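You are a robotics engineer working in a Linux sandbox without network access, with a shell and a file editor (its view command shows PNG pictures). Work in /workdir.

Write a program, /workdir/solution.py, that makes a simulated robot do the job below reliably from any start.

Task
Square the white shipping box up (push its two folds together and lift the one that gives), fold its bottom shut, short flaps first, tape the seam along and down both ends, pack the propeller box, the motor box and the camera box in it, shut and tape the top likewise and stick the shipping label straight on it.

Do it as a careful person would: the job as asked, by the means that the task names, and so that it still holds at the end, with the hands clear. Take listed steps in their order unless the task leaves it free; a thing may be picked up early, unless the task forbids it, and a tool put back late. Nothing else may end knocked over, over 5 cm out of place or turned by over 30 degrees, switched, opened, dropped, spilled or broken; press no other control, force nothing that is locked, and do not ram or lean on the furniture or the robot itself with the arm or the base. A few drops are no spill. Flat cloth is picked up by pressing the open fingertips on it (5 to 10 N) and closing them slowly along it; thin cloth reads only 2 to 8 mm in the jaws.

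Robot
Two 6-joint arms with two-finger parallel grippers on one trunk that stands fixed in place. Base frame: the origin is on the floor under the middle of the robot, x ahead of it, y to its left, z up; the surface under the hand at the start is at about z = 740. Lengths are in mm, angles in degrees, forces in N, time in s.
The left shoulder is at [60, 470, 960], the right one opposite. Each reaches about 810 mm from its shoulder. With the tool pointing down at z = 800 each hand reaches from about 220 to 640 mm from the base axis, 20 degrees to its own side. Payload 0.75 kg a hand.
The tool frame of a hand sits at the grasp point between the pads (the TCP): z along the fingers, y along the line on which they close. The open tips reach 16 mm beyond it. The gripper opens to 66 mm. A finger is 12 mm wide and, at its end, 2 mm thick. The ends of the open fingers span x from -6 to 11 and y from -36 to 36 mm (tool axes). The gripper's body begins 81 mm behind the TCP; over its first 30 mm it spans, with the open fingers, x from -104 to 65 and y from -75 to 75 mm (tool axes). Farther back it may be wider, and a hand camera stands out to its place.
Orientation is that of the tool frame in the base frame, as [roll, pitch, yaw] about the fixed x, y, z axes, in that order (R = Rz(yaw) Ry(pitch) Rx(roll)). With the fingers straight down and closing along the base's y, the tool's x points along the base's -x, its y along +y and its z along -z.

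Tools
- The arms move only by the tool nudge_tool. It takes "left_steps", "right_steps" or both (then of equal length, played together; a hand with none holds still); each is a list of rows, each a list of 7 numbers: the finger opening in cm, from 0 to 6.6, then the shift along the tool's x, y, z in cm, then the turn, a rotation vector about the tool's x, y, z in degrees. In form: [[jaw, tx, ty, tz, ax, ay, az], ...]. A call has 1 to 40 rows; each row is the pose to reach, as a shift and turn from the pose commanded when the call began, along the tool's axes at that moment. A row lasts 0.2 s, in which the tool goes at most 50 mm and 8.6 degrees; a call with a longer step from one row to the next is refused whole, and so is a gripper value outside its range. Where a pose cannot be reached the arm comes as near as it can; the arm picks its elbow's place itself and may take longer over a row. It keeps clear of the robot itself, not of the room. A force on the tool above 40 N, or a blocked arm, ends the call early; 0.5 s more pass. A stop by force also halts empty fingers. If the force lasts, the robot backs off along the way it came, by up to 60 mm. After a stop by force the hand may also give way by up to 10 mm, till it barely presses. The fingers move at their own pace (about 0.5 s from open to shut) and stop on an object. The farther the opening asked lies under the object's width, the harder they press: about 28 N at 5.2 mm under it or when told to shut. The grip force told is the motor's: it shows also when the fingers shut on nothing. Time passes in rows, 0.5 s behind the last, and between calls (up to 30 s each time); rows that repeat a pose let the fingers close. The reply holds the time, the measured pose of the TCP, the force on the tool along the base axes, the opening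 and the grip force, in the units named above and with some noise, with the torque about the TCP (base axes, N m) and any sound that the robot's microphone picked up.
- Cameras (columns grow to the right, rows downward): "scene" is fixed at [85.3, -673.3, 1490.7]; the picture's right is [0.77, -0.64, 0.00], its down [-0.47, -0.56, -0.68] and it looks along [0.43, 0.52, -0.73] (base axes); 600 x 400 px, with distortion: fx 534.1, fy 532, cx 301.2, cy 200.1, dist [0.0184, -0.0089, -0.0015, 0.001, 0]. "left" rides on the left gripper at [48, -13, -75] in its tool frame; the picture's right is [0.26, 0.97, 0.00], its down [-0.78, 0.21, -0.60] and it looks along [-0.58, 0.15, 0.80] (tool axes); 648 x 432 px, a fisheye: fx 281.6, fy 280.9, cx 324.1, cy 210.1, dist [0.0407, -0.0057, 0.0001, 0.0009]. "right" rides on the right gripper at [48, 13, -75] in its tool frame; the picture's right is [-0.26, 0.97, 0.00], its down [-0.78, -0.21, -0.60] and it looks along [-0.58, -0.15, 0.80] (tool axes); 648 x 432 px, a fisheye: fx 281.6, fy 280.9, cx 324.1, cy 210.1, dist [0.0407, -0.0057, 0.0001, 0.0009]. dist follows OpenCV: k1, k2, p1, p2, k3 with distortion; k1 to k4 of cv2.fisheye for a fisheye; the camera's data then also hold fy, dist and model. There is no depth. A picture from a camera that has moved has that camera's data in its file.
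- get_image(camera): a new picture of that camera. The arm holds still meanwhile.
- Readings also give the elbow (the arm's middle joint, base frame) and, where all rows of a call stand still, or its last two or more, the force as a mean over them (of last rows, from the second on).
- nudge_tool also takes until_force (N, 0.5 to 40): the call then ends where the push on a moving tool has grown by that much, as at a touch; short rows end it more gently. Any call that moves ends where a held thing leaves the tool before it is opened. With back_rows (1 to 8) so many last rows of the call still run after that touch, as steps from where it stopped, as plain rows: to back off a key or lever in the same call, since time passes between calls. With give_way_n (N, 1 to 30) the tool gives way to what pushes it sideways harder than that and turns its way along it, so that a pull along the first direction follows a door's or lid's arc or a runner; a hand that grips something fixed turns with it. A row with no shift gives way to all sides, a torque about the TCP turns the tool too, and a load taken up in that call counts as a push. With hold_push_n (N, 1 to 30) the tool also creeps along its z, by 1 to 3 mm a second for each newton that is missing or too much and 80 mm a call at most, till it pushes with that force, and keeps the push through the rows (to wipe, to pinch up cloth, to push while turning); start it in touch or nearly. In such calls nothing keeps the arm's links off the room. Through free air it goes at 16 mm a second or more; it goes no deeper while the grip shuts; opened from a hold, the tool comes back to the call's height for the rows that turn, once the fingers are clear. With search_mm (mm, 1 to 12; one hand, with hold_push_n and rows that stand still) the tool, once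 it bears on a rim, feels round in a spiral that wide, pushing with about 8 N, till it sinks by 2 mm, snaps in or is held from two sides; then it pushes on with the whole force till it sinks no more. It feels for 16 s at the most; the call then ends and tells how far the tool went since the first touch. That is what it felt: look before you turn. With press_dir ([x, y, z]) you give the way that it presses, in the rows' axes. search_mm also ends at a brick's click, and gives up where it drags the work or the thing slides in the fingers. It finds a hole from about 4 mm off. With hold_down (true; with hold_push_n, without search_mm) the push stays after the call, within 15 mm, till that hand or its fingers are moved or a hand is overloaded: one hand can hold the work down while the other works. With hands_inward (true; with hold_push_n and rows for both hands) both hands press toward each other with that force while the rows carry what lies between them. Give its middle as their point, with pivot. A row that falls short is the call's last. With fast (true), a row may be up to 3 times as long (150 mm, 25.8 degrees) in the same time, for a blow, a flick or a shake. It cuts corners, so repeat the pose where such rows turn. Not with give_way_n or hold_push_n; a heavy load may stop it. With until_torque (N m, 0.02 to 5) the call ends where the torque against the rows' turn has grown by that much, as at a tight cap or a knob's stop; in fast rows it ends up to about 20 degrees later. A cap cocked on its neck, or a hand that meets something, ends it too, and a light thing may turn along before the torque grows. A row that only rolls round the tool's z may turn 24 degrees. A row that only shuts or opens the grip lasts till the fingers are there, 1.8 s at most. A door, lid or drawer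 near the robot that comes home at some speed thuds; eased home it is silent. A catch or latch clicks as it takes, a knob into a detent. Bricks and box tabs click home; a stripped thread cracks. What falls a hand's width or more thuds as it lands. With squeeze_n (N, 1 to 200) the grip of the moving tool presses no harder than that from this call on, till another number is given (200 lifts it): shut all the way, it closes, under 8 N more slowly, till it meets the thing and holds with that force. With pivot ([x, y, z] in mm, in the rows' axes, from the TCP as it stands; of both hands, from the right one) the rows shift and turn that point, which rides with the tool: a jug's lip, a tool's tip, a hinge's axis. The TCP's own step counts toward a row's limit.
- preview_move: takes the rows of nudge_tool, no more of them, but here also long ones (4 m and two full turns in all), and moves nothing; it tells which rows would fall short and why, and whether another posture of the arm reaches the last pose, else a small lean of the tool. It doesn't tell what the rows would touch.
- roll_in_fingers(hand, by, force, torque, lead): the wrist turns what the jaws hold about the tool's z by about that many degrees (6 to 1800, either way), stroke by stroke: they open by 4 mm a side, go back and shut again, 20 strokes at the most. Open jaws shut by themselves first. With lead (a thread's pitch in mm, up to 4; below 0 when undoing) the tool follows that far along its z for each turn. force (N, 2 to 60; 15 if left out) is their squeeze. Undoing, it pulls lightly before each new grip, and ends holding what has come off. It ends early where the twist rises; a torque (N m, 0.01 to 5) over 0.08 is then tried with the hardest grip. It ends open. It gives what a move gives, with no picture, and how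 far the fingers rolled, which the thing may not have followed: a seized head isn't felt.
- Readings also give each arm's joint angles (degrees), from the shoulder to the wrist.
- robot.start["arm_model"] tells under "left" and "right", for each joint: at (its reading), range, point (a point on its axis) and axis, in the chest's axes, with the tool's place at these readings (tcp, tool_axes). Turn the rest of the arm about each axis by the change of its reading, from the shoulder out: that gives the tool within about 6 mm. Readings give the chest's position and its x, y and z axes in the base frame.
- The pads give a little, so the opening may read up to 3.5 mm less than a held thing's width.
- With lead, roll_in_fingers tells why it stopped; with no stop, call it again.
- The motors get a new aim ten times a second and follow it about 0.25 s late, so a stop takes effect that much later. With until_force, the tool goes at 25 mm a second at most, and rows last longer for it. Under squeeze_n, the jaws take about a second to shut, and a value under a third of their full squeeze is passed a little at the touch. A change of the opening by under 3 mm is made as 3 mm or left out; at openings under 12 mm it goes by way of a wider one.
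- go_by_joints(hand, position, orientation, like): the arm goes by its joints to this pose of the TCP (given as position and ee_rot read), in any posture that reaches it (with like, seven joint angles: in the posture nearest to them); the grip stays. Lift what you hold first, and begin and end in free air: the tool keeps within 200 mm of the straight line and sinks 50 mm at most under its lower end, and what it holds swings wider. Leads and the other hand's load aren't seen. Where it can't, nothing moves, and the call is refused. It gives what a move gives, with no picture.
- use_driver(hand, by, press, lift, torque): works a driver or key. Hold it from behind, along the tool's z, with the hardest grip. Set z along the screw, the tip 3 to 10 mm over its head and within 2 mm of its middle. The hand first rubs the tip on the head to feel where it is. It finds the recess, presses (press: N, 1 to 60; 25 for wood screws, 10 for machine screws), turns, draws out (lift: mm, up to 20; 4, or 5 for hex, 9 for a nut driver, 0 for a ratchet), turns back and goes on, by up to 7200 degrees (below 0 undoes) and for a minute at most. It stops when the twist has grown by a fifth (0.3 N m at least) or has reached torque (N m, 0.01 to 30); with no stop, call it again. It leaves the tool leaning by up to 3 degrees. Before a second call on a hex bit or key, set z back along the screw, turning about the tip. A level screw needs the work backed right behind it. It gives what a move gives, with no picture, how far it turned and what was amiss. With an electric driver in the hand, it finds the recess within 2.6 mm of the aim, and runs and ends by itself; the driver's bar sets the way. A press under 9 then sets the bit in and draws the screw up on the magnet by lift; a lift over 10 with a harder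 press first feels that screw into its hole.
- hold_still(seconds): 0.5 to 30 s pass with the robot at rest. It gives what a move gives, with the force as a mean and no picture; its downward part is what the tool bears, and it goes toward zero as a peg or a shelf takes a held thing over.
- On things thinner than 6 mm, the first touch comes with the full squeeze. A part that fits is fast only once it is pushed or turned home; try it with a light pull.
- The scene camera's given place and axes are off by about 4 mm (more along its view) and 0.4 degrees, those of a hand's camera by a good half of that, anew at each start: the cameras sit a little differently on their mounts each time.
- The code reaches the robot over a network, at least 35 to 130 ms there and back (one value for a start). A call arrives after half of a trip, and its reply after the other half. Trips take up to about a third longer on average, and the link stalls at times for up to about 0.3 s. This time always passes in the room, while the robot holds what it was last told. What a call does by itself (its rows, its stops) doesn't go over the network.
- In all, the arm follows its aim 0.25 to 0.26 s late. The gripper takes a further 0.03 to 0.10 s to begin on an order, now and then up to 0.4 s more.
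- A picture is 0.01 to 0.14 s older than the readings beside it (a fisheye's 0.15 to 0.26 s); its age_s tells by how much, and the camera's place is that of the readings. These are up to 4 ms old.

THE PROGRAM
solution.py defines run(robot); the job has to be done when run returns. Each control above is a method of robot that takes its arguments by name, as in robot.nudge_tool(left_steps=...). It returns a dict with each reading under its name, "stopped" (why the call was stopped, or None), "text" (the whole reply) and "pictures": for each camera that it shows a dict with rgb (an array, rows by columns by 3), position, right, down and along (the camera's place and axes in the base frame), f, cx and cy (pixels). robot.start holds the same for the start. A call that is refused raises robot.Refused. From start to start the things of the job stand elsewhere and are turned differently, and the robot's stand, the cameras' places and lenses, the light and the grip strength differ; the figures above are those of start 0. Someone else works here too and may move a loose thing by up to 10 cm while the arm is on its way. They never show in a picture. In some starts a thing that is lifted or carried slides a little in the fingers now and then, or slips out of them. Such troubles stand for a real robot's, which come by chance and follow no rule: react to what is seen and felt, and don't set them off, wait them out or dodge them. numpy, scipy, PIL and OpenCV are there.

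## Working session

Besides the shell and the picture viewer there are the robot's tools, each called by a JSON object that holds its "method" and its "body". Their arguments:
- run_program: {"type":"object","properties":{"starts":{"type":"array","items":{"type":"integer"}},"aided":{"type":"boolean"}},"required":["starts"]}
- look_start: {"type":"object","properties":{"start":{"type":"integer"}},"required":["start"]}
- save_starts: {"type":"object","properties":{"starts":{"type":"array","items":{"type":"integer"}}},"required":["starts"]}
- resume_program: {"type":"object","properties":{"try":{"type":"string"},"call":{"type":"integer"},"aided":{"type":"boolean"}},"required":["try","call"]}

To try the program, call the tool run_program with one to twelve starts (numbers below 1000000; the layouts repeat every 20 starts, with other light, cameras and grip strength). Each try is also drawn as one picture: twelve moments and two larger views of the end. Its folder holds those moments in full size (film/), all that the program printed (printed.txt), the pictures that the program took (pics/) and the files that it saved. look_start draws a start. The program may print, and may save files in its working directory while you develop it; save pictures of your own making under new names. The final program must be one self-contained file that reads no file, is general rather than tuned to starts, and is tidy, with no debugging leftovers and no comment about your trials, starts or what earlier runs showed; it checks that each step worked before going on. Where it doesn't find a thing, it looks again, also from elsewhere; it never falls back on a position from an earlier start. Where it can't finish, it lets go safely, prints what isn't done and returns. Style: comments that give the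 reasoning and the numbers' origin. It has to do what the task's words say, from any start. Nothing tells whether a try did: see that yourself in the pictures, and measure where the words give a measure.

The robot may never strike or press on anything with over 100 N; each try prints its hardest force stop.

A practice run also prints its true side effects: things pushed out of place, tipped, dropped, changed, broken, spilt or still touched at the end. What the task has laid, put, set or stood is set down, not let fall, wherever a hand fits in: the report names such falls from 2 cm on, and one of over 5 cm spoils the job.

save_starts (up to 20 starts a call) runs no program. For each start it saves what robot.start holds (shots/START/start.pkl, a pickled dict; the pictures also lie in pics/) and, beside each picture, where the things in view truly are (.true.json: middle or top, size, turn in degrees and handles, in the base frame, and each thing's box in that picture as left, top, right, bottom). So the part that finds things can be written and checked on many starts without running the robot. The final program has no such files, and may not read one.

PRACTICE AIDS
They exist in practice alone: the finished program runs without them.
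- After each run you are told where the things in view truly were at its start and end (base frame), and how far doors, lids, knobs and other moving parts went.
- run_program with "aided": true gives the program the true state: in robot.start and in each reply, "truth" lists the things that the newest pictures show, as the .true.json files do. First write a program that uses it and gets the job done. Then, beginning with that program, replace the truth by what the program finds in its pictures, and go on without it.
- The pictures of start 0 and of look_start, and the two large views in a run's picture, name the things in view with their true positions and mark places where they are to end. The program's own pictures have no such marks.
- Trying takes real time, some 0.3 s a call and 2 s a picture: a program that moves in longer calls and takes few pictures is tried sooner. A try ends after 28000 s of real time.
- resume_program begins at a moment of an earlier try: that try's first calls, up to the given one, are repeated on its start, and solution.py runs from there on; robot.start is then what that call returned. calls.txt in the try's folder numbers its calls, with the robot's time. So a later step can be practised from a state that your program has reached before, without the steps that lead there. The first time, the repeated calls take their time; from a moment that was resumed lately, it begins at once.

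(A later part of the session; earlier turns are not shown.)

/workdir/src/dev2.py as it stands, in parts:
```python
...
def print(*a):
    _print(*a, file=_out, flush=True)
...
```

{"method": "run_program", "body": {"starts": [32,33,34,35,36,37,38,39], "aided": true}}

```text
start 32: the program ran to its end; ended at 87 s after 49 calls; force stops 0; side effects: none; picture: runs/058_start32/film.png
truly, at the start (base frame, mm): white shipping box middle [426.0, -163.0, 742.0], turned -102.0 degrees; propeller box middle [340.0, 55.0, 755.0], turned -86.0 degrees; white shipping box inside top [382.0, -153.0, 818.0], turned -102.0 degrees; motor box middle [247.0, -7.0, 760.0], turned 165.0 degrees; camera box middle [247.0, 118.0, 757.0], turned -103.0 degrees; shipping label middle [432.0, 171.0, 815.0], turned -105.0 degrees; label feeder middle [458.0, 164.0, 777.0], turned -105.0 degrees; white shipping box back bottom flap middle [308.0, -291.0, 751.0], turned to 0.0 degrees (shut 90.0, open 0.0); white shipping box back wall middle [395.0, -309.0, 751.0], turned to 178.0 degrees (shut 90.0, open 0.0); white shipping box front bottom flap middle [339.0, -144.0, 742.0], turned to 0.0 degrees (shut 90.0, open 0.0); white shipping box left bottom flap middle [350.0, -111.0, 748.0], turned to 0.0 degrees (shut 90.0, open 0.0); white shipping box right bottom flap middle [304.0, -326.0, 744.0], turned to -0.0 degrees (shut 90.0, open 0.0); white shipping box left wall middle [433.0, -128.0, 748.0], turned to 2.0 degrees (shut 90.0, open 0.0); white shipping box right wall middle [388.0, -344.0, 744.0], turned to 2.0 degrees (shut 90.0, open 0.0); white shipping box back top flap middle [482.0, -328.0, 751.0], turned to 0.0 degrees (shut 90.0, open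 0.0); white shipping box front top flap middle [513.0, -181.0, 742.0], turned to 0.0 degrees (shut 90.0, open 0.0)
truly, at the end (base frame, mm): white shipping box middle [426.0, -163.0, 742.0], turned -102.0 degrees; propeller box middle [340.0, 55.0, 755.0], turned -86.0 degrees; white shipping box inside top [382.0, -153.0, 818.0], turned -102.0 degrees; motor box middle [247.0, -7.0, 760.0], turned 165.0 degrees; camera box middle [247.0, 118.0, 757.0], turned -103.0 degrees; shipping label middle [432.0, 171.0, 815.0], turned -105.0 degrees; blue tape gun middle [409.0, -563.0, 769.0], turned 2.0 degrees; green clip-in battery middle [330.0, 447.0, 754.0], turned -90.0 degrees; label feeder middle [458.0, 164.0, 777.0], turned -105.0 degrees; white shipping box right wall middle [388.0, -344.0, 744.0], turned to 2.0 degrees (shut 90.0, open 0.0); nose camera middle [232.0, 480.0, 750.0], turned -90.0 degrees; white shipping box right top flap middle [471.0, -361.0, 744.0], turned to -0.0 degrees (shut 90.0, open 0.0); white shipping box right bottom flap middle [304.0, -326.0, 744.0], turned to -0.0 degrees (shut 90.0, open 0.0); white shipping box back wall middle [395.0, -309.0, 751.0], turned to 178.0 degrees (shut 90.0, open 0.0); white shipping box back top flap middle [482.0, -328.0, 751.0], turned to 0.0 degrees (shut 90.0, open 0.0); white shipping box back bottom flap middle [308.0, -291.0, 751.0], turned to 0.0 degrees (shut 90.0, open 0.0)
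truly, parts that move: white shipping box back bottom flap turns from 90 (shut) to 0 (open) degrees: 0 at the start, 0 to 0 on the way, 0 at the end; white shipping box back wall turns from 90 (shut) to 0 (open) degrees: 178 at the start, 178 to 178 on the way, 178 at the end; white shipping box front bottom flap turns from 90 (shut) to 0 (open) degrees: 0 at the start, 0 to 0 on the way, 0 at the end; white shipping box left bottom flap turns from 90 (shut) to 0 (open) degrees: 0 at the start, 0 to 0 on the way, 0 at the end; white shipping box right bottom flap turns from 90 (shut) to 0 (open) degrees: -0 at the start, -0 to -0 on the way, -0 at the end; white shipping box left wall turns from 90 (shut) to 0 (open) degrees: 2 at the start, 2 to 2 on the way, 2 at the end; white shipping box right wall turns from 90 (shut) to 0 (open) degrees: 2 at the start, 2 to 2 on the way, 2 at the end; white shipping box back top flap turns from 90 (shut) to 0 (open) degrees: 0 at the start, 0 to 0 on the way, 0 at the end

start 33: the program ran to its end; ended at 89 s after 49 calls; force stops 0; side effects: none; picture: runs/058_start33/film.png
truly, at the start (base frame, mm): white shipping box middle [433.0, -180.0, 742.0], turned -90.0 degrees; propeller box middle [443.0, 55.0, 755.0], turned -88.0 degrees; white shipping box inside top [388.0, -180.0, 818.0], turned -90.0 degrees; motor box middle [368.0, 25.0, 760.0], turned -45.0 degrees; camera box middle [364.0, 189.0, 757.0], turned 174.0 degrees; shipping label middle [565.0, 85.0, 815.0], turned -90.0 degrees; white shipping box back wall middle [433.0, -330.0, 751.0], turned to 178.0 degrees (shut 90.0, open 0.0); white shipping box back bottom flap middle [344.0, -330.0, 751.0], turned to 0.0 degrees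 (shut 90.0, open 0.0); white shipping box right wall middle [433.0, -365.0, 744.0], turned to 2.0 degrees (shut 90.0, open 0.0); white shipping box right bottom flap middle [348.0, -365.0, 744.0], turned to -0.0 degrees (shut 90.0, open 0.0); white shipping box back top flap middle [522.0, -330.0, 751.0], turned to 0.0 degrees (shut 90.0, open 0.0); white shipping box front bottom flap middle [344.0, -180.0, 742.0], turned to 0.0 degrees (shut 90.0, open 0.0); white shipping box left wall middle [433.0, -145.0, 748.0], turned to 2.0 degrees (shut 90.0, open 0.0); white shipping box left bottom flap middle [348.0, -145.0, 748.0], turned to 0.0 degrees (shut 90.0, open 0.0); white shipping box right top flap middle [518.0, -365.0, 744.0], turned to -0.0 degrees (shut 90.0, open 0.0); white shipping box front top flap middle [522.0, -180.0, 742.0], turned to 0.0 degrees (shut 90.0, open 0.0)
truly, at the end (base frame, mm): white shipping box middle [433.0, -180.0, 742.0], turned -90.0 degrees; propeller box middle [443.0, 55.0, 755.0], turned -88.0 degrees; white shipping box inside top [388.0, -180.0, 818.0], turned -90.0 degrees; motor box middle [368.0, 25.0, 760.0], turned -45.0 degrees; camera box middle [364.0, 189.0, 757.0], turned 174.0 degrees; shipping label middle [565.0, 85.0, 815.0], turned -90.0 degrees; blue tape gun middle [469.0, -566.0, 769.0], turned 10.0 degrees; white shipping box right bottom flap middle [348.0, -365.0, 744.0], turned to -0.0 degrees (shut 90.0, open 0.0); white shipping box right wall middle [433.0, -365.0, 744.0], turned to 2.0 degrees (shut 90.0, open 0.0); white shipping box back bottom flap middle [344.0, -330.0, 751.0], turned to 0.0 degrees (shut 90.0, open 0.0); nose camera middle [332.0, 480.0, 750.0], turned -90.0 degrees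; green clip-in battery middle [430.0, 447.0, 754.0], turned -90.0 degrees; white shipping box back wall middle [433.0, -330.0, 751.0], turned to 178.0 degrees (shut 90.0, open 0.0); white shipping box right top flap middle [518.0, -365.0, 744.0], turned to -0.0 degrees (shut 90.0, open 0.0); white shipping box back top flap middle [522.0, -330.0, 751.0], turned to 0.0 degrees (shut 90.0, open 0.0); purple flight controller middle [330.0, 550.0, 745.0], turned -90.0 degrees
truly, parts that move: white shipping box back wall turns from 90 (shut) to 0 (open) degrees: 178 at the start, 178 to 178 on the way, 178 at the end; white shipping box back bottom flap turns from 90 (shut) to 0 (open) degrees: 0 at the start, 0 to 0 on the way, 0 at the end; white shipping box right wall turns from 90 (shut) to 0 (open) degrees: 2 at the start, 2 to 2 on the way, 2 at the end; white shipping box right bottom flap turns from 90 (shut) to 0 (open) degrees: -0 at the start, -0 to -0 on the way, -0 at the end; white shipping box back top flap turns from 90 (shut) to 0 (open) degrees: 0 at the start, 0 to 0 on the way, 0 at the end; white shipping box front bottom flap turns from 90 (shut) to 0 (open) degrees: 0 at the start, 0 to 0 on the way, 0 at the end; white shipping box left wall turns from 90 (shut) to 0 (open) degrees: 2 at the start, 2 to 2 on the way, 2 at the end; white shipping box left bottom flap turns from 90 (shut) to 0 (open) degrees: 0 at the start, 0 to 0 on the way, 0 at the end

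start 34: the program ran to its end; ended at 90 s after 49 calls; force stops 0; side effects: none; picture: runs/058_start34/film.png
truly, at the start (base frame, mm): white shipping box middle [431.0, -138.0, 742.0], turned -109.0 degrees; propeller box middle [443.0, 187.0, 755.0], turned -87.0 degrees; white shipping box inside top [388.0, -123.0, 818.0], turned -109.0 degrees; motor box middle [370.0, 142.0, 760.0], turned -103.0 degrees; camera box middle [352.0, 235.0, 757.0], turned -54.0 degrees; shipping label middle [584.0, 156.0, 815.0], turned -101.0 degrees; white shipping box left bottom flap middle [362.0, -77.0, 748.0], turned to 0.0 degrees (shut 90.0, open 0.0); white shipping box front bottom flap middle [347.0, -109.0, 742.0], turned to 0.0 degrees (shut 90.0, open 0.0); white shipping box left wall middle [442.0, -105.0, 748.0], turned to 2.0 degrees (shut 90.0, open 0.0); white shipping box back bottom flap middle [297.0, -250.0, 751.0], turned to 0.0 degrees (shut 90.0, open 0.0); white shipping box back wall middle [381.0, -280.0, 751.0], turned to 178.0 degrees (shut 90.0, open 0.0); label feeder middle [609.0, 151.0, 777.0], turned -101.0 degrees; white shipping box left top flap middle [522.0, -133.0, 748.0], turned to 0.0 degrees (shut 90.0, open 0.0); white shipping box front top flap middle [514.0, -167.0, 742.0], turned to 0.0 degrees (shut 90.0, open 0.0); white shipping box back top flap middle [465.0, -309.0, 751.0], turned to 0.0 degrees (shut 90.0, open 0.0); green clip-in battery middle [430.0, 547.0, 754.0], turned -90.0 degrees
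truly, at the end (base frame, mm): white shipping box middle [431.0, -138.0, 742.0], turned -109.0 degrees; propeller box middle [443.0, 187.0, 755.0], turned -87.0 degrees; white shipping box inside top [388.0, -123.0, 818.0], turned -109.0 degrees; motor box middle [370.0, 142.0, 760.0], turned -103.0 degrees; camera box middle [352.0, 235.0, 757.0], turned -54.0 degrees; shipping label middle [584.0, 156.0, 815.0], turned -101.0 degrees; blue tape gun middle [481.0, -514.0, 769.0], turned -4.0 degrees; white shipping box right top flap middle [449.0, -341.0, 744.0], turned to -0.0 degrees (shut 90.0, open 0.0); white shipping box right wall middle [369.0, -313.0, 744.0], turned to 2.0 degrees (shut 90.0, open 0.0); white shipping box back top flap middle [465.0, -309.0, 751.0], turned to 0.0 degrees (shut 90.0, open 0.0); white shipping box back wall middle [381.0, -280.0, 751.0], turned to 178.0 degrees (shut 90.0, open 0.0); white shipping box right bottom flap middle [289.0, -285.0, 744.0], turned to -0.0 degrees (shut 90.0, open 0.0); white shipping box back bottom flap middle [297.0, -250.0, 751.0], turned to 0.0 degrees (shut 90.0, open 0.0); label feeder middle [609.0, 151.0, 777.0], turned -101.0 degrees
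truly, parts that move: white shipping box left bottom flap turns from 90 (shut) to 0 (open) degrees: 0 at the start, 0 to 0 on the way, 0 at the end; white shipping box front bottom flap turns from 90 (shut) to 0 (open) degrees: 0 at the start, 0 to 0 on the way, 0 at the end; white shipping box left wall turns from 90 (shut) to 0 (open) degrees: 2 at the start, 2 to 2 on the way, 2 at the end; white shipping box back bottom flap turns from 90 (shut) to 0 (open) degrees: 0 at the start, 0 to 0 on the way, 0 at the end; white shipping box back wall turns from 90 (shut) to 0 (open) degrees: 178 at the start, 178 to 178 on the way, 178 at the end; white shipping box left top flap turns from 90 (shut) to 0 (open) degrees: 0 at the start, 0 to 0 on the way, 0 at the end; white shipping box front top flap turns from 90 (shut) to 0 (open) degrees: 0 at the start, 0 to 0 on the way, 0 at the end; white shipping box back top flap turns from 90 (shut) to 0 (open) degrees: 0 at the start, 0 to 0 on the way, 0 at the end

start 35: the program ran to its end; ended at 89 s after 49 calls; force stops 0; side effects: none; picture: runs/058_start35/film.png
truly, at the start (base frame, mm): white shipping box middle [363.0, -177.0, 742.0], turned -84.0 degrees; propeller box middle [348.0, 50.0, 755.0], turned -148.0 degrees; white shipping box inside top [318.0, -181.0, 818.0], turned -84.0 degrees; motor box middle [378.0, 251.0, 760.0], turned 81.0 degrees; camera box middle [276.0, 218.0, 757.0], turned 157.0 degrees; shipping label middle [519.0, 150.0, 815.0], turned -69.0 degrees; white shipping box left wall middle [359.0, -142.0, 748.0], turned to 2.0 degrees (shut 90.0, open 0.0); white shipping box left bottom flap middle [275.0, -150.0, 748.0], turned to 0.0 degrees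 (shut 90.0, open 0.0); label feeder middle [543.0, 159.0, 777.0], turned -69.0 degrees; white shipping box front bottom flap middle [274.0, -186.0, 742.0], turned to 0.0 degrees (shut 90.0, open 0.0); white shipping box left top flap middle [444.0, -134.0, 748.0], turned to 0.0 degrees (shut 90.0, open 0.0); white shipping box front top flap middle [451.0, -168.0, 742.0], turned to 0.0 degrees (shut 90.0, open 0.0); white shipping box back wall middle [377.0, -326.0, 751.0], turned to 178.0 degrees (shut 90.0, open 0.0); white shipping box back bottom flap middle [289.0, -335.0, 751.0], turned to 0.0 degrees (shut 90.0, open 0.0); white shipping box back top flap middle [466.0, -317.0, 751.0], turned to 0.0 degrees (shut 90.0, open 0.0); leaflet middle [702.0, -156.0, 873.0], turned -85.0 degrees
truly, at the end (base frame, mm): white shipping box middle [363.0, -177.0, 742.0], turned -84.0 degrees; propeller box middle [348.0, 50.0, 755.0], turned -148.0 degrees; white shipping box inside top [318.0, -181.0, 818.0], turned -84.0 degrees; motor box middle [378.0, 251.0, 760.0], turned 81.0 degrees; camera box middle [276.0, 218.0, 757.0], turned 157.0 degrees; shipping label middle [519.0, 150.0, 815.0], turned -69.0 degrees; blue tape gun middle [490.0, -488.0, 769.0], turned 5.0 degrees; white shipping box back wall middle [377.0, -326.0, 751.0], turned to 178.0 degrees (shut 90.0, open 0.0); white shipping box back bottom flap middle [289.0, -335.0, 751.0], turned to 0.0 degrees (shut 90.0, open 0.0); green clip-in battery middle [380.0, 497.0, 754.0], turned -90.0 degrees; white shipping box back top flap middle [466.0, -317.0, 751.0], turned to 0.0 degrees (shut 90.0, open 0.0); label feeder middle [543.0, 159.0, 777.0], turned -69.0 degrees; white shipping box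 front bottom flap middle [274.0, -186.0, 742.0], turned to 0.0 degrees (shut 90.0, open 0.0)
truly, parts that move: white shipping box left wall turns from 90 (shut) to 0 (open) degrees: 2 at the start, 2 to 2 on the way, 2 at the end; white shipping box left bottom flap turns from 90 (shut) to 0 (open) degrees: 0 at the start, 0 to 0 on the way, 0 at the end; white shipping box front bottom flap turns from 90 (shut) to 0 (open) degrees: 0 at the start, 0 to 0 on the way, 0 at the end; white shipping box left top flap turns from 90 (shut) to 0 (open) degrees: 0 at the start, 0 to 0 on the way, 0 at the end; white shipping box front top flap turns from 90 (shut) to 0 (open) degrees: 0 at the start, 0 to 0 on the way, 0 at the end; white shipping box back wall turns from 90 (shut) to 0 (open) degrees: 178 at the start, 178 to 178 on the way, 178 at the end; white shipping box back bottom flap turns from 90 (shut) to 0 (open) degrees: 0 at the start, 0 to 0 on the way, 0 at the end; white shipping box back top flap turns from 90 (shut) to 0 (open) degrees: 0 at the start, 0 to 0 on the way, 0 at the end

start 36: the program ran to its end; ended at 88 s after 49 calls; force stops 0; side effects: none; picture: runs/058_start36/film.png
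truly, at the start (base frame, mm): white shipping box middle [268.0, -134.0, 742.0], turned -84.0 degrees; propeller box middle [319.0, 203.0, 755.0], turned 20.0 degrees; white shipping box inside top [224.0, -139.0, 818.0], turned -84.0 degrees; motor box middle [366.0, 48.0, 760.0], turned -63.0 degrees; camera box middle [246.0, 84.0, 757.0], turned -117.0 degrees; shipping label middle [539.0, 61.0, 815.0], turned -104.0 degrees; white shipping box back top flap middle [371.0, -275.0, 751.0], turned to 0.0 degrees (shut 90.0, open 0.0); white shipping box back wall middle [282.0, -284.0, 751.0], turned to 178.0 degrees (shut 90.0, open 0.0); white shipping box right top flap middle [370.0, -310.0, 744.0], turned to -0.0 degrees (shut 90.0, open 0.0); white shipping box front top flap middle [356.0, -126.0, 742.0], turned to 0.0 degrees (shut 90.0, open 0.0); white shipping box left top flap middle [349.0, -91.0, 748.0], turned to 0.0 degrees (shut 90.0, open 0.0); white shipping box right wall middle [286.0, -319.0, 744.0], turned to 2.0 degrees (shut 90.0, open 0.0); white shipping box left wall middle [265.0, -100.0, 748.0], turned to 2.0 degrees (shut 90.0, open 0.0); white shipping box back bottom flap middle [194.0, -292.0, 751.0], turned to 0.0 degrees (shut 90.0, open 0.0); white shipping box right bottom flap middle [201.0, -327.0, 744.0], turned to -0.0 degrees (shut 90.0, open 0.0); white shipping box front bottom flap middle [180.0, -143.0, 742.0], turned to 0.0 degrees (shut 90.0, open 0.0)
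truly, at the end (base frame, mm): white shipping box middle [268.0, -134.0, 742.0], turned -84.0 degrees; propeller box middle [319.0, 203.0, 755.0], turned 20.0 degrees; white shipping box inside top [224.0, -139.0, 818.0], turned -84.0 degrees; motor box middle [366.0, 48.0, 760.0], turned -63.0 degrees; camera box middle [246.0, 84.0, 757.0], turned -117.0 degrees; shipping label middle [539.0, 61.0, 815.0], turned -104.0 degrees; blue tape gun middle [368.0, -605.0, 769.0], turned 5.0 degrees; green clip-in battery middle [330.0, 447.0, 754.0], turned -90.0 degrees; nose camera middle [231.0, 480.0, 750.0], turned -90.0 degrees; white shipping box right top flap middle [370.0, -310.0, 744.0], turned to -0.0 degrees (shut 90.0, open 0.0); white shipping box right wall middle [286.0, -319.0, 744.0], turned to 2.0 degrees (shut 90.0, open 0.0); white shipping box back top flap middle [371.0, -275.0, 751.0], turned to 0.0 degrees (shut 90.0, open 0.0); white shipping box back wall middle [282.0, -284.0, 751.0], turned to 178.0 degrees (shut 90.0, open 0.0); white shipping box right bottom flap middle [201.0, -327.0, 744.0], turned to -0.0 degrees (shut 90.0, open 0.0); top plate middle [333.0, 540.0, 747.0], turned -90.0 degrees; red trainer propeller middle [481.0, 500.0, 750.0], turned 0.0 degrees
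truly, parts that move: white shipping box back top flap turns from 90 (shut) to 0 (open) degrees: 0 at the start, 0 to 0 on the way, 0 at the end; white shipping box back wall turns from 90 (shut) to 0 (open) degrees: 178 at the start, 178 to 178 on the way, 178 at the end; white shipping box right top flap turns from 90 (shut) to 0 (open) degrees: -0 at the start, -0 to -0 on the way, -0 at the end; white shipping box front top flap turns from 90 (shut) to 0 (open) degrees: 0 at the start, 0 to 0 on the way, 0 at the end; white shipping box left top flap turns from 90 (shut) to 0 (open) degrees: 0 at the start, 0 to 0 on the way, 0 at the end; white shipping box right wall turns from 90 (shut) to 0 (open) degrees: 2 at the start, 2 to 2 on the way, 2 at the end; white shipping box left wall turns from 90 (shut) to 0 (open) degrees: 2 at the start, 2 to 2 on the way, 2 at the end; white shipping box back bottom flap turns from 90 (shut) to 0 (open) degrees: 0 at the start, 0 to 0 on the way, 0 at the end

start 37: the program ran to its end; ended at 87 s after 49 calls; force stops 0; side effects: none; picture: runs/058_start37/film.png
truly, at the start (base frame, mm): white shipping box middle [424.0, -123.0, 742.0], turned -94.0 degrees; propeller box middle [468.0, 99.0, 755.0], turned -77.0 degrees; white shipping box inside top [379.0, -120.0, 818.0], turned -94.0 degrees; motor box middle [343.0, 87.0, 760.0], turned 97.0 degrees; camera box middle [447.0, 239.0, 757.0], turned 53.0 degrees; shipping label middle [559.0, 136.0, 815.0], turned -85.0 degrees; white shipping box back bottom flap middle [326.0, -267.0, 751.0], turned to 0.0 degrees (shut 90.0, open 0.0); white shipping box back wall middle [415.0, -273.0, 751.0], turned to 178.0 degrees (shut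 90.0, open 0.0); white shipping box front bottom flap middle [335.0, -117.0, 742.0], turned to 0.0 degrees (shut 90.0, open 0.0); white shipping box left bottom flap middle [341.0, -83.0, 748.0], turned to 0.0 degrees (shut 90.0, open 0.0); white shipping box left wall middle [426.0, -88.0, 748.0], turned to 2.0 degrees (shut 90.0, open 0.0); white shipping box back top flap middle [503.0, -278.0, 751.0], turned to 0.0 degrees (shut 90.0, open 0.0); white shipping box front top flap middle [513.0, -129.0, 742.0], turned to 0.0 degrees (shut 90.0, open 0.0); white shipping box left top flap middle [511.0, -93.0, 748.0], turned to 0.0 degrees (shut 90.0, open 0.0); blue tape gun middle [456.0, -498.0, 769.0], turned 10.0 degrees; label feeder middle [585.0, 138.0, 777.0], turned -85.0 degrees
truly, at the end (base frame, mm): white shipping box middle [424.0, -123.0, 742.0], turned -94.0 degrees; propeller box middle [468.0, 99.0, 755.0], turned -77.0 degrees; white shipping box inside top [379.0, -120.0, 818.0], turned -94.0 degrees; motor box middle [343.0, 87.0, 760.0], turned 97.0 degrees; camera box middle [447.0, 239.0, 757.0], turned 53.0 degrees; shipping label middle [559.0, 136.0, 815.0], turned -85.0 degrees; blue tape gun middle [456.0, -498.0, 769.0], turned 10.0 degrees; white shipping box right bottom flap middle [328.0, -302.0, 744.0], turned to -0.0 degrees (shut 90.0, open 0.0); white shipping box back wall middle [415.0, -273.0, 751.0], turned to 178.0 degrees (shut 90.0, open 0.0); white shipping box back bottom flap middle [326.0, -267.0, 751.0], turned to 0.0 degrees (shut 90.0, open 0.0); white shipping box back top flap middle [503.0, -278.0, 751.0], turned to 0.0 degrees (shut 90.0, open 0.0); label feeder middle [585.0, 138.0, 777.0], turned -85.0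 degrees
truly, parts that move: white shipping box back bottom flap turns from 90 (shut) to 0 (open) degrees: 0 at the start, 0 to 0 on the way, 0 at the end; white shipping box back wall turns from 90 (shut) to 0 (open) degrees: 178 at the start, 178 to 178 on the way, 178 at the end; white shipping box front bottom flap turns from 90 (shut) to 0 (open) degrees: 0 at the start, 0 to 0 on the way, 0 at the end; white shipping box left bottom flap turns from 90 (shut) to 0 (open) degrees: 0 at the start, 0 to 0 on the way, 0 at the end; white shipping box left wall turns from 90 (shut) to 0 (open) degrees: 2 at the start, 2 to 2 on the way, 2 at the end; white shipping box back top flap turns from 90 (shut) to 0 (open) degrees: 0 at the start, 0 to 0 on the way, 0 at the end; white shipping box front top flap turns from 90 (shut) to 0 (open) degrees: 0 at the start, 0 to 0 on the way, 0 at the end; white shipping box left top flap turns from 90 (shut) to 0 (open) degrees: 0 at the start, 0 to 0 on the way, 0 at the end

start 38: the program ran to its end; ended at 88 s after 49 calls; force stops 0; side effects: none; picture: runs/058_start38/film.png
truly, at the start (base frame, mm): white shipping box middle [329.0, -228.0, 742.0], turned -108.0 degrees; propeller box middle [343.0, -44.0, 755.0], turned 21.0 degrees; white shipping box inside top [287.0, -214.0, 818.0], turned -108.0 degrees; motor box middle [221.0, -29.0, 760.0], turned 99.0 degrees; camera box middle [371.0, 141.0, 757.0], turned 17.0 degrees; shipping label middle [495.0, 66.0, 815.0], turned -55.0 degrees; white shipping box back top flap middle [368.0, -398.0, 751.0], turned to 0.0 degrees (shut 90.0, open 0.0); white shipping box back wall middle [283.0, -371.0, 751.0], turned to 178.0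 degrees (shut 90.0, open 0.0); white shipping box front top flap middle [414.0, -255.0, 742.0], turned to 0.0 degrees (shut 90.0, open 0.0); white shipping box left top flap middle [421.0, -221.0, 748.0], turned to 0.0 degrees (shut 90.0, open 0.0); white shipping box left wall middle [340.0, -195.0, 748.0], turned to 2.0 degrees (shut 90.0, open 0.0); white shipping box back bottom flap middle [199.0, -343.0, 751.0], turned to 0.0 degrees (shut 90.0, open 0.0); label feeder middle [516.0, 81.0, 777.0], turned -55.0 degrees; leaflet middle [666.0, -277.0, 873.0], turned -104.0 degrees; blue tape gun middle [432.0, -593.0, 769.0], turned -1.0 degrees; white shipping box front bottom flap middle [245.0, -201.0, 742.0], turned to 0.0 degrees (shut 90.0, open 0.0)
truly, at the end (base frame, mm): white shipping box middle [329.0, -228.0, 742.0], turned -108.0 degrees; propeller box middle [343.0, -44.0, 755.0], turned 21.0 degrees; white shipping box inside top [287.0, -214.0, 818.0], turned -108.0 degrees; motor box middle [221.0, -29.0, 760.0], turned 99.0 degrees; camera box middle [371.0, 141.0, 757.0], turned 17.0 degrees; shipping label middle [495.0, 66.0, 815.0], turned -55.0 degrees; blue tape gun middle [432.0, -593.0, 769.0], turned -1.0 degrees; white shipping box back top flap middle [368.0, -398.0, 751.0], turned to 0.0 degrees (shut 90.0, open 0.0); white shipping box back wall middle [283.0, -371.0, 751.0], turned to 178.0 degrees (shut 90.0, open 0.0); white shipping box back bottom flap middle [199.0, -343.0, 751.0], turned to 0.0 degrees (shut 90.0, open 0.0); white shipping box front top flap middle [414.0, -255.0, 742.0], turned to 0.0 degrees (shut 90.0, open 0.0); label feeder middle [516.0, 81.0, 777.0], turned -55.0 degrees; white shipping box left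 top flap middle [421.0, -221.0, 748.0], turned to 0.0 degrees (shut 90.0, open 0.0); white shipping box left wall middle [340.0, -195.0, 748.0], turned to 2.0 degrees (shut 90.0, open 0.0); leaflet middle [666.0, -277.0, 873.0], turned -104.0 degrees; white shipping box front bottom flap middle [245.0, -201.0, 742.0], turned to 0.0 degrees (shut 90.0, open 0.0)
truly, parts that move: white shipping box back top flap turns from 90 (shut) to 0 (open) degrees: 0 at the start, 0 to 0 on the way, 0 at the end; white shipping box back wall turns from 90 (shut) to 0 (open) degrees: 178 at the start, 178 to 178 on the way, 178 at the end; white shipping box front top flap turns from 90 (shut) to 0 (open) degrees: 0 at the start, 0 to 0 on the way, 0 at the end; white shipping box left top flap turns from 90 (shut) to 0 (open) degrees: 0 at the start, 0 to 0 on the way, 0 at the end; white shipping box left wall turns from 90 (shut) to 0 (open) degrees: 2 at the start, 2 to 2 on the way, 2 at the end; white shipping box back bottom flap turns from 90 (shut) to 0 (open) degrees: 0 at the start, 0 to 0 on the way, 0 at the end; white shipping box front bottom flap turns from 90 (shut) to 0 (open) degrees: 0 at the start, 0 to 0 on the way, 0 at the end; white shipping box left bottom flap turns from 90 (shut) to 0 (open) degrees: 0 at the start, 0 to 0 on the way, 0 at the end

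start 39: the program ran to its end; ended at 88 s after 49 calls; force stops 0; side effects: none; picture: runs/058_start39/film.png
truly, at the start (base frame, mm): propeller box middle [526.0, 59.0, 755.0], turned 62.0 degrees; white shipping box inside top [444.0, -234.0, 818.0], turned -82.0 degrees; motor box middle [366.0, -2.0, 760.0], turned -138.0 degrees; camera box middle [384.0, 172.0, 757.0], turned 84.0 degrees; shipping label middle [635.0, 107.0, 815.0], turned -82.0 degrees; white shipping box left bottom flap middle [399.0, -205.0, 748.0], turned to 0.0 degrees (shut 90.0, open 0.0); white shipping box front bottom flap middle [401.0, -240.0, 742.0], turned to 0.0 degrees (shut 90.0, open 0.0); white shipping box left wall middle [483.0, -193.0, 748.0], turned to 2.0 degrees (shut 90.0, open 0.0); white shipping box back bottom flap middle [422.0, -389.0, 751.0], turned to 0.0 degrees (shut 90.0, open 0.0); white shipping box back wall middle [510.0, -376.0, 751.0], turned to 178.0 degrees (shut 90.0, open 0.0); white shipping box right bottom flap middle [431.0, -423.0, 744.0], turned to -0.0 degrees (shut 90.0, open 0.0); white shipping box left top flap middle [567.0, -181.0, 748.0], turned to 0.0 degrees (shut 90.0, open 0.0); white shipping box front top flap middle [576.0, -215.0, 742.0], turned to 0.0 degrees (shut 90.0, open 0.0); white shipping box right wall middle [515.0, -411.0, 744.0], turned to 2.0 degrees (shut 90.0, open 0.0); white shipping box back top flap middle [598.0, -363.0, 751.0], turned to 0.0 degrees (shut 90.0, open 0.0); white shipping box right top flap middle [599.0, -399.0, 744.0], turned to -0.0 degrees (shut 90.0, open 0.0)
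truly, at the end (base frame, mm): white shipping box middle [488.0, -228.0, 742.0], turned -82.0 degrees; propeller box middle [526.0, 59.0, 755.0], turned 62.0 degrees; motor box middle [366.0, -2.0, 760.0], turned -138.0 degrees; camera box middle [384.0, 172.0, 757.0], turned 84.0 degrees; shipping label middle [635.0, 107.0, 815.0], turned -82.0 degrees; white shipping box right bottom flap middle [431.0, -423.0, 744.0], turned to -0.0 degrees (shut 90.0, open 0.0); white shipping box back bottom flap middle [422.0, -389.0, 751.0], turned to 0.0 degrees (shut 90.0, open 0.0); blue tape gun middle [529.0, -589.0, 769.0], turned 28.0 degrees; white shipping box right wall middle [515.0, -411.0, 744.0], turned to 2.0 degrees (shut 90.0, open 0.0); white shipping box back wall middle [510.0, -376.0, 751.0], turned to 178.0 degrees (shut 90.0, open 0.0); nose camera middle [382.0, 480.0, 750.0], turned -90.0 degrees; green clip-in battery middle [480.0, 447.0, 754.0], turned -90.0 degrees; white shipping box right top flap middle [599.0, -399.0, 744.0], turned to -0.0 degrees (shut 90.0, open 0.0); white shipping box front bottom flap middle [401.0, -240.0, 742.0], turned to 0.0 degrees (shut 90.0, open 0.0); purple flight controller middle [380.0, 550.0, 745.0], turned -90.0 degrees; white shipping box back top flap middle [598.0, -363.0, 751.0], turned to 0.0 degrees (shut 90.0, open 0.0)
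truly, parts that move: white shipping box left bottom flap turns from 90 (shut) to 0 (open) degrees: 0 at the start, 0 to 0 on the way, 0 at the end; white shipping box front bottom flap turns from 90 (shut) to 0 (open) degrees: 0 at the start, 0 to 0 on the way, 0 at the end; white shipping box left wall turns from 90 (shut) to 0 (open) degrees: 2 at the start, 2 to 2 on the way, 2 at the end; white shipping box back bottom flap turns from 90 (shut) to 0 (open) degrees: 0 at the start, 0 to 0 on the way, 0 at the end; white shipping box back wall turns from 90 (shut) to 0 (open) degrees: 178 at the start, 178 to 178 on the way, 178 at the end; white shipping box right bottom flap turns from 90 (shut) to 0 (open) degrees: -0 at the start, -0 to -0 on the way, -0 at the end; white shipping box left top flap turns from 90 (shut) to 0 (open) degrees: 0 at the start, 0 to 0 on the way, 0 at the end; white shipping box front top flap turns from 90 (shut) to 0 (open) degrees: 0 at the start, 0 to 0 on the way, 0 at the end
```

```bash
cd /workdir
cat tools/common.py tools/an2.py; ls runs/057_start20/pics | tr '\n' ' '; cat tools/mont.py; cat tools/crop.sh
```

```text
import sys,json,pickle,glob,itertools,os
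exec(open('/workdir/src/geo.py').read())
np.set_printoptions(suppress=True,linewidth=200,precision=2)
def loadpic(f):
    c=json.load(open(f.replace('.png','.json')));c['rgb']=cv2.imread(f)[:,:,::-1].copy();return c
def loadlog(run):
    L=pickle.load(open(run+'/log.pkl','rb'))
    fs=[f for f in sorted(glob.glob(run+'/pics/*.png'),key=lambda f:int(os.path.basename(f).split('_')[0])) if not os.path.basename(f).startswith('000')]
    P=[e for e in L if e['kind']=='pic']
    assert len(P)==len(fs),(len(P),len(fs))
    for e,f in zip(P,fs): e['file']=f
    return L,P
def ortho(c,T,x0,x1,y0,y1,z,s=1.0):
    xs=np.arange(x1,x0,-1/s);ys=np.arange(y1,y0,-1/s);gx,gy=np.meshgrid(xs,ys,indexing='ij')
    p=project(c,T,np.column_stack([gx.ravel(),gy.ravel(),np.full(gx.size,z)])).astype(np.float32)
    return cv2.remap(c['rgb'],p[:,0].reshape(gx.shape),p[:,1].reshape(gx.shape),cv2.INTER_CUBIC)
def save(f,im): cv2.imwrite('/workdir/v/'+f,im[:,:,::-1])
def grid(ims,cols):
    h=max(i.shape[0] for i in ims);w=max(i.shape[1] for i in ims)
    W=np.zeros((h*((len(ims)+cols-1)//cols),w*cols,3),np.uint8)
    for k,i in enumerate(ims): W[k//cols*h:k//cols*h+i.shape[0],k%cols*w:k%cols*w+i.shape[1]]=i
    return W
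exec(open('/workdir/tools/common.py').read())
def classes(rgb):
    l=np.log(cv2.GaussianBlur(rgb,(0,0),0.7).astype(np.float32)+4)
    rg=l[...,0]-l[...,1];bg=l[...,2]-l[...,1];v=l.mean(2)
    C={}
    C['mat']=(rg<-0.2)&(bg<0.02)&(bg>-0.5)&(v>3.2)
    C['white']=(abs(rg)<0.2)&(abs(bg)<0.25)&(v>4.6)
    C['yellow']=(bg<-0.7)&(rg<0.35)&(rg>-0.15)
    C['red']=(rg>0.6)&(bg>-0.35)
    C['blue']=(bg>0.3)&(rg<-0.5)
    return C
def cuboid(x):
    s=np.array(x['size'])/2
    return np.array(list(itertools.product([-1,1],repeat=3)))*s@rz(x['yaw']).T+x['centre']
def sil(P,eye):
    # silhouette of a convex solid: hull in a perspective plane
    c=P.mean(0);R=axes_zx(c-eye,[0.3,0.9,0.1]);q=(P-eye)@R;uv=(q[:,:2]/q[:,2:]*1000).astype(np.float32)
    idx=cv2.convexHull(uv,returnPoints=False).ravel();return P[idx]
def flat(x):
    # u along the folds' distance (local x), w along the box axis
    T=pose(x['centre'],rz(x['yaw']));z=750.5-742
    o=[(-110,-50,4),(-107,-50,4),(-107,-125.5,4),(-107,-125.5,0),(107,-125.5,0)]
    segs=[((-107,-125.5,1),(35,-125.5,1)),((45,-125.5,z),(255,-125.5,z)),((257,-122,z),(257,-55,z)),((260,-48,z),(260,48,z)),((257,55,z),(257,122,z)),((255,125.5,z),(45,125.5,z)),((35,125.5,1),(-107,125.5,1)),((-107,122,3),(-107,55,3)),((-110,48,3),(-110,-48,3)),((-107,-55,3),(-107,-122,3))]
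    return [apply(T,s) for s in segs],apply(T,[75,0,0])
def samples(tr,eye):
    S=[]
    for n,cl in (('propeller box','yellow'),('motor box','red'),('camera box','blue')):
        P=cuboid(tr[n]);H=sil(P,eye)
        for a,b in zip(H,np.roll(H,-1,0)):
            k=max(int(np.linalg.norm(a-b)/6),1)
            for t in (np.arange(k)+.5)/k: S.append((a+t*(b-a),unit(b-a),P.mean(0),cl))
    segs,c=flat(tr['white shipping box'])
    for a,b in segs:
        k=max(int(np.linalg.norm(a-b)/8),1)
        for t in (np.arange(k)+.5)/k: S.append((a+t*(b-a),unit(b-a),c,'white'))
    return [np.array([s[i] for s in S]) for i in range(4)]
def fit(c,T,tr,dbg=None):
    C={k:v.astype(np.float32) for k,v in classes(c['rgb']).items()};im=c['rgb'].astype(np.float32)
    for R in (40,30,16,8,4,3):
        P,D,O,K=samples(tr,T[:3,3])
        p=project(c,T,P);t=project(c,T,P+D)-p;n=np.column_stack([t[:,1],-t[:,0]]);n/=np.linalg.norm(n,axis=1,keepdims=True)
        n*=np.sign(((p-project(c,T,P+0.05*(O-P)))*n).sum(1))[:,None]
        d=np.arange(-R-4,R+4.1,0.5);g=(p[:,None]+n[:,None]*d[None,:,None]).astype(np.float32)
        rm=lambda a:cv2.remap(a,g[...,0],g[...,1],cv2.INTER_LINEAR)
        I=np.zeros(g.shape[:2]);
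        for k in set(K): I[K==k]=rm(C[k])[K==k]
        M=rm(C['mat']);V=rm(im)
        sc=(I[:,:-16]+I[:,3:-13])*(M[:,16:]+M[:,13:-3])/4
        gr=np.linalg.norm(V[:,9:-7]-V[:,7:-9],axis=2);sc=(sc>0.6)*gr*np.exp(-(d[8:-8]/R)**2*0.5)
        j=np.clip(sc.argmax(1),1,sc.shape[1]-2);r=np.arange(len(j));ok=sc.max(1)>5
        a,b,e=gr[r,j-1],gr[r,j],gr[r,j+1];sub=np.clip(0.5*(a-e)/np.minimum(a-2*b+e,-1e-3),-1,1)
        tg=p+n*(d[8:-8][j]+0.5*sub)[:,None]
        if ok.sum()<20: return None
        f=lambda v:((project(c,T@pose(v[:3],rotv(v[3:])),P[ok])-tg[ok])*n[ok]).sum(1)
        s=least_squares(lambda v:np.r_[f(v),v[:3]*(0.3 if R>10 else 0.01)],np.zeros(6),loss='cauchy',f_scale=R/4)
        res=f(s.x);T=T@pose(s.x[:3],rotv(s.x[3:]))
    if dbg is not None:
        v=cv2.resize(c['rgb'],None,fx=2,fy=2)
        for q,o in zip(project(c,T,P),ok):cv2.circle(v,tuple(((q+.25)*2).astype(int).tolist()),1,(255,0,255) if o else (0,255,255),-1)
        dbg.append(v)
    sd=np.sqrt(np.diag(np.linalg.inv(s.jac.T@s.jac)))
    return T,np.median(abs(res)),ok.sum(),sd
if __name__=='__main__':
  for run in sys.argv[1:]:
    L,PP=loadlog(run);tr={}
    for e in PP:
        for x in e['truth']:tr[x['name']]=x
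    out=[];dbg=[]
    for e in PP:
        if e['cam']=='scene':continue
        c=loadpic(e['file']);r=fit(c,told_pose(c),tr,dbg)
        if r is None: continue
        h=e['cam'];T=e['T'][h];M=inv(T)@told_pose(c);Tt=r[0]@inv(M);e['true']=Tt;e['fit']=r[1:];out.append(e)
        if len(out)%3==0:print(e['n'],h[0],e['q'][h].round(0),'dp',(Tt[:3,3]-T[:3,3]).round(1),'dr',logr(Tt[:3,:3]@T[:3,:3].T).round(1),'med %.2f n %d'%r[1:3])
    pickle.dump(out,open(run+'/true.pkl','wb'))
    save('a.png',grid(dbg[1:5],2))
000_left.json 000_left.png 000_right.json 000_right.png 000_scene.json 000_scene.png 004_left.json 004_left.png 007_right.json 007_right.png 008_scene.json 008_scene.png 010_left.json 010_left.png 013_left.json 013_left.png 015_left.json 015_left.png 018_left.json 018_left.png 020_left.json 020_left.png 023_left.json 023_left.png 026_left.json 026_left.png 028_left.json 028_left.png 031_left.json 031_left.png 033_left.json 033_left.png 037_right.json 037_right.png 040_right.json 040_right.png 043_right.json 043_right.png 045_right.json 045_right.png 048_right.json 048_right.png 050_right.json 050_right.png 053_right.json 053_right.png 055_right.json 055_right.png 058_right.json 058_right.png 060_right.json 060_right.png import sys
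from PIL import Image, ImageDraw
# usage: mont.py out cols scale file[:x0,y0,x1,y1][@r] ...
out,cols,sc=sys.argv[1],int(sys.argv[2]),float(sys.argv[3])
ims=[]
for a in sys.argv[4:]:
    rot=a.endswith('@r');a=a[:-2] if rot else a
    f,_,c=a.partition(':');im=Image.open(f).convert('RGB')
    if c: im=im.crop(tuple(map(int,c.split(','))))
    if rot: im=im.rotate(180)
    im=im.resize((int(im.width*sc),int(im.height*sc)),Image.LANCZOS)
    ImageDraw.Draw(im).text((3,3),f.split('/')[-1],fill=(255,255,0));ims.append(im)
w=max(i.width for i in ims);h=max(i.height for i in ims)
W=Image.new('RGB',(w*cols,h*((len(ims)+cols-1)//cols)))
for k,i in enumerate(ims): W.paste(i,((k%cols)*w,(k//cols)*h))
W.save(out)
#!/bin/bash
# crop.sh cam cols scale crop slice -> v/a.png from the latest run
R=$(ls -d /workdir/runs/*_start* | tail -1); python3 - <<P
import glob,os,subprocess
f=sorted(glob.glob('$R/pics/*_$1.png'),key=lambda f:int(os.path.basename(f).split('_')[0]))
subprocess.run(['python3','/workdir/tools/mont.py','/workdir/v/a.png','$2','$3']+[x+':$4' for x in ${5:-f}])
P
```

```bash
cd /workdir; python3 - <<'E'
import pickle
L=pickle.load(open('runs/057_start20/log.pkl','rb'))
print(len(L)); e=L[0]; print({k:v for k,v in e.items() if k!='truth'}); 
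for k,v in e['truth'].items(): print(k,v)
s=pickle.load(open('runs/057_start20/start.pkl','rb')); print(s.keys()); print(s['pictures']['scene'])
E
```

```text
23
{'n': 4, 'cam': 'left', 'pic': {'position': array([ 276.5,  286. , 1129.2]), 'right': array([-0.2402,  0.9666,  0.0894]), 'down': array([0.9328, 0.2044, 0.2967]), 'along': array([ 0.2685,  0.1546, -0.9508]), 'f': 281.6, 'cx': 324.1, 'cy': 210.1, 'fy': 280.9, 'dist': array([ 0.0407, -0.0057,  0.0001,  0.0009]), 'model': 'fisheye', 'age_s': 0.231}, 'camT': array([[-2.40210027e-01,  9.32845298e-01,  2.68512183e-01,
         2.76500000e+02],
       [ 9.66598605e-01,  2.04391987e-01,  1.54631992e-01,
         2.86000000e+02],
       [ 8.93659882e-02,  2.96687656e-01, -9.50783968e-01,
         1.12920000e+03],
       [ 0.00000000e+00,  0.00000000e+00,  0.00000000e+00,
         1.00000000e+00]]), 'q': {'left': array([-29.21118971,  -1.44603515,  97.57901073,  -9.74307994,
       101.36050634, -29.74418278]), 'right': array([39.2846689 ,  1.86582317, 93.14624294, -0.12087899, 85.47320485,
       39.19367242])}, 'true': {'left': array([[-9.39691190e-01, -1.14838916e-03, -3.42022148e-01,
         2.97400000e+02],
       [-1.64007219e-03,  9.99997996e-01,  1.14838916e-03,
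         2.99300000e+02],
       [ 3.42020143e-01,  1.64007219e-03, -9.39691190e-01,
         1.04170000e+03],
       [ 0.00000000e+00,  0.00000000e+00,  0.00000000e+00,
         1.00000000e+00]]), 'right': array([[-9.99984769e-01, -1.78183940e-03, -5.22364367e-03,
         3.43900000e+02],
       [-1.74530444e-03,  9.99974044e-01, -6.99038792e-03,
        -2.38300000e+02],
       [ 5.23596383e-03, -6.98116460e-03, -9.99961923e-01,
         1.03200000e+03],
       [ 0.00000000e+00,  0.00000000e+00,  0.00000000e+00,
         1.00000000e+00]])}, 'opening': {'left': 66.1, 'right': 66.1}, 'told': {'left': array([[-9.39691190e-01, -1.14838916e-03, -3.42022148e-01,
         2.97400000e+02],
       [-1.64007219e-03,  9.99997996e-01,  1.14838916e-03,
         2.99300000e+02],
       [ 3.42020143e-01,  1.64007219e-03, -9.39691190e-01,
         1.04170000e+03],
       [ 0.00000000e+00,  0.00000000e+00,  0.00000000e+00,
         1.00000000e+00]]), 'right': array([[-9.99984769e-01, -1.78183940e-03, -5.22364367e-03,
         3.43900000e+02],
       [-1.74530444e-03,  9.99974044e-01, -6.99038792e-03,
        -2.38300000e+02],
       [ 5.23596383e-03, -6.98116460e-03, -9.99961923e-01,
         1.03200000e+03],
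       [ 0.00000000e+00,  0.00000000e+00,  0.00000000e+00,
         1.00000000e+00]])}}
box {'name': 'white shipping box', 'centre': [444.0, -165.0, 742.0], 'size': [220.0, 101.0, 4.0], 'yaw': -98.0, 'tilt': 0, 'foot_top_z': [740.0, 743.0]}
propeller box {'name': 'propeller box', 'centre': [374.0, 52.0, 755.0], 'size': [140.0, 44.0, 30.0], 'yaw': -94.0, 'tilt': 0, 'foot_top_z': [740.0, 770.0]}
box inside {'name': 'white shipping box inside', 'top': [400.0, -158.0, 818.0], 'size': [208.0, 138.0], 'yaw': -98.0}
motor box {'name': 'motor box', 'centre': [264.0, 161.0, 760.0], 'size': [52.0, 52.0, 40.0], 'yaw': 46.0, 'tilt': 0, 'foot_top_z': [740.0, 780.0]}
camera box {'name': 'camera box', 'centre': [236.0, -8.0, 757.0], 'size': [70.0, 48.0, 34.0], 'yaw': -100.0, 'tilt': 0, 'foot_top_z': [740.0, 774.0]}
shipping label {'name': 'shipping label', 'centre': [492.0, 113.0, 815.0], 'size': [76.0, 114.0, 0.0], 'yaw': -78.0, 'tilt': 0, 'foot_top_z': [814.0, 816.0]}
box back bottom flap {'name': 'white shipping box back bottom flap', 'centre': [335.0, -300.0, 751.0], 'handles': [[300.0, -331.0, 751.0]], 'moves': 'turns', 'axis': [-0.15, -0.99, 0.0], 'pivot': [372.0, -305.0, 751.0], 'now': 0.0, 'shut_open': [90.0, 0.0]}
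box back wall {'name': 'white shipping box back wall', 'centre': [422.0, -313.0, 751.0], 'moves': 'turns', 'axis': [-0.99, 0.15, 0.0], 'pivot': [406.0, -422.0, 749.0], 'now': 178.0, 'shut_open': [90.0, 0.0]}
box front bottom flap {'name': 'white shipping box front bottom flap', 'centre': [357.0, -152.0, 742.0], 'handles': [[332.0, -112.0, 742.0]], 'moves': 'turns', 'axis': [0.15, 0.99, 0.0], 'pivot': [394.0, -157.0, 742.0], 'now': 0.0, 'shut_open': [90.0, 0.0]}
box left bottom flap {'name': 'white shipping box left bottom flap', 'centre': [366.0, -117.0, 748.0], 'handles': [[333.0, -137.0, 749.0]], 'moves': 'turns', 'axis': [-0.15, -0.99, 0.03], 'pivot': [403.0, -123.0, 748.0], 'now': 0.0, 'shut_open': [90.0, 0.0]}
box left wall {'name': 'white shipping box left wall', 'centre': [450.0, -130.0, 748.0], 'moves': 'turns', 'axis': [-0.99, 0.15, 0.0], 'pivot': [439.0, -204.0, 749.0], 'now': 2.0, 'shut_open': [90.0, 0.0]}
green clip-in battery {'name': 'green clip-in battery', 'centre': [330.0, 447.0, 754.0], 'size': [30.0, 70.0, 28.0], 'yaw': -90.0, 'tilt': 0, 'foot_top_z': [740.0, 768.0]}
box back top flap {'name': 'white shipping box back top flap', 'centre': [510.0, -326.0, 751.0], 'handles': [[540.0, -330.0, 751.0]], 'moves': 'turns', 'axis': [0.15, 0.99, 0.0], 'pivot': [472.0, -320.0, 751.0], 'now': 0.0, 'shut_open': [90.0, 0.0]}
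nose camera {'name': 'nose camera', 'centre': [231.0, 480.0, 750.0], 'size': [24.0, 33.0, 21.0], 'yaw': -90.0, 'tilt': 0, 'foot_top_z': [740.0, 761.0]}
box front top flap {'name': 'white shipping box front top flap', 'centre': [532.0, -178.0, 742.0], 'handles': [[562.0, -182.0, 742.0]], 'moves': 'turns', 'axis': [-0.15, -0.99, 0.0], 'pivot': [495.0, -172.0, 742.0], 'now': 0.0, 'shut_open': [90.0, 0.0]}
box left top flap {'name': 'white shipping box left top flap', 'centre': [534.0, -142.0, 748.0], 'handles': [[563.0, -147.0, 748.0]], 'moves': 'turns', 'axis': [0.15, 0.99, -0.03], 'pivot': [496.0, -137.0, 748.0], 'now': 0.0, 'shut_open': [90.0, 0.0]}
dict_keys(['stopped', 'text', 't', 'left_position', 'left_ee_rot', 'left_force', 'left_moment', 'left_finger_gap', 'left_grip_force', 'left_joint angles', 'left_elbow', 'right_position', 'right_ee_rot', 'right_force', 'right_moment', 'right_finger_gap', 'right_grip_force', 'right_joint angles', 'right_elbow', 'chest position', 'chest axes', 'truth', 'arm_model', 'pictures'])
{'position': array([ 283.5,  437.3, 1551.3]), 'right': array([-0.9619, -0.2736,  0.    ]), 'down': array([-0.2248,  0.7905, -0.5697]), 'along': array([ 0.1558, -0.5479, -0.8219]), 'f': 448.7, 'cx': 301.2, 'cy': 200.1, 'fy': 447.0, 'dist': array([ 0.0184, -0.0089, -0.0015,  0.001 ,  0.    ]), 'model': 'radial', 'age_s': 0.083}
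```

```bash
cd /workdir; python3 tools/mont.py v/a.png 5 0.6 $(ls runs/057_start20/pics/*.png | tail -23)
```

```text
(no output)
```

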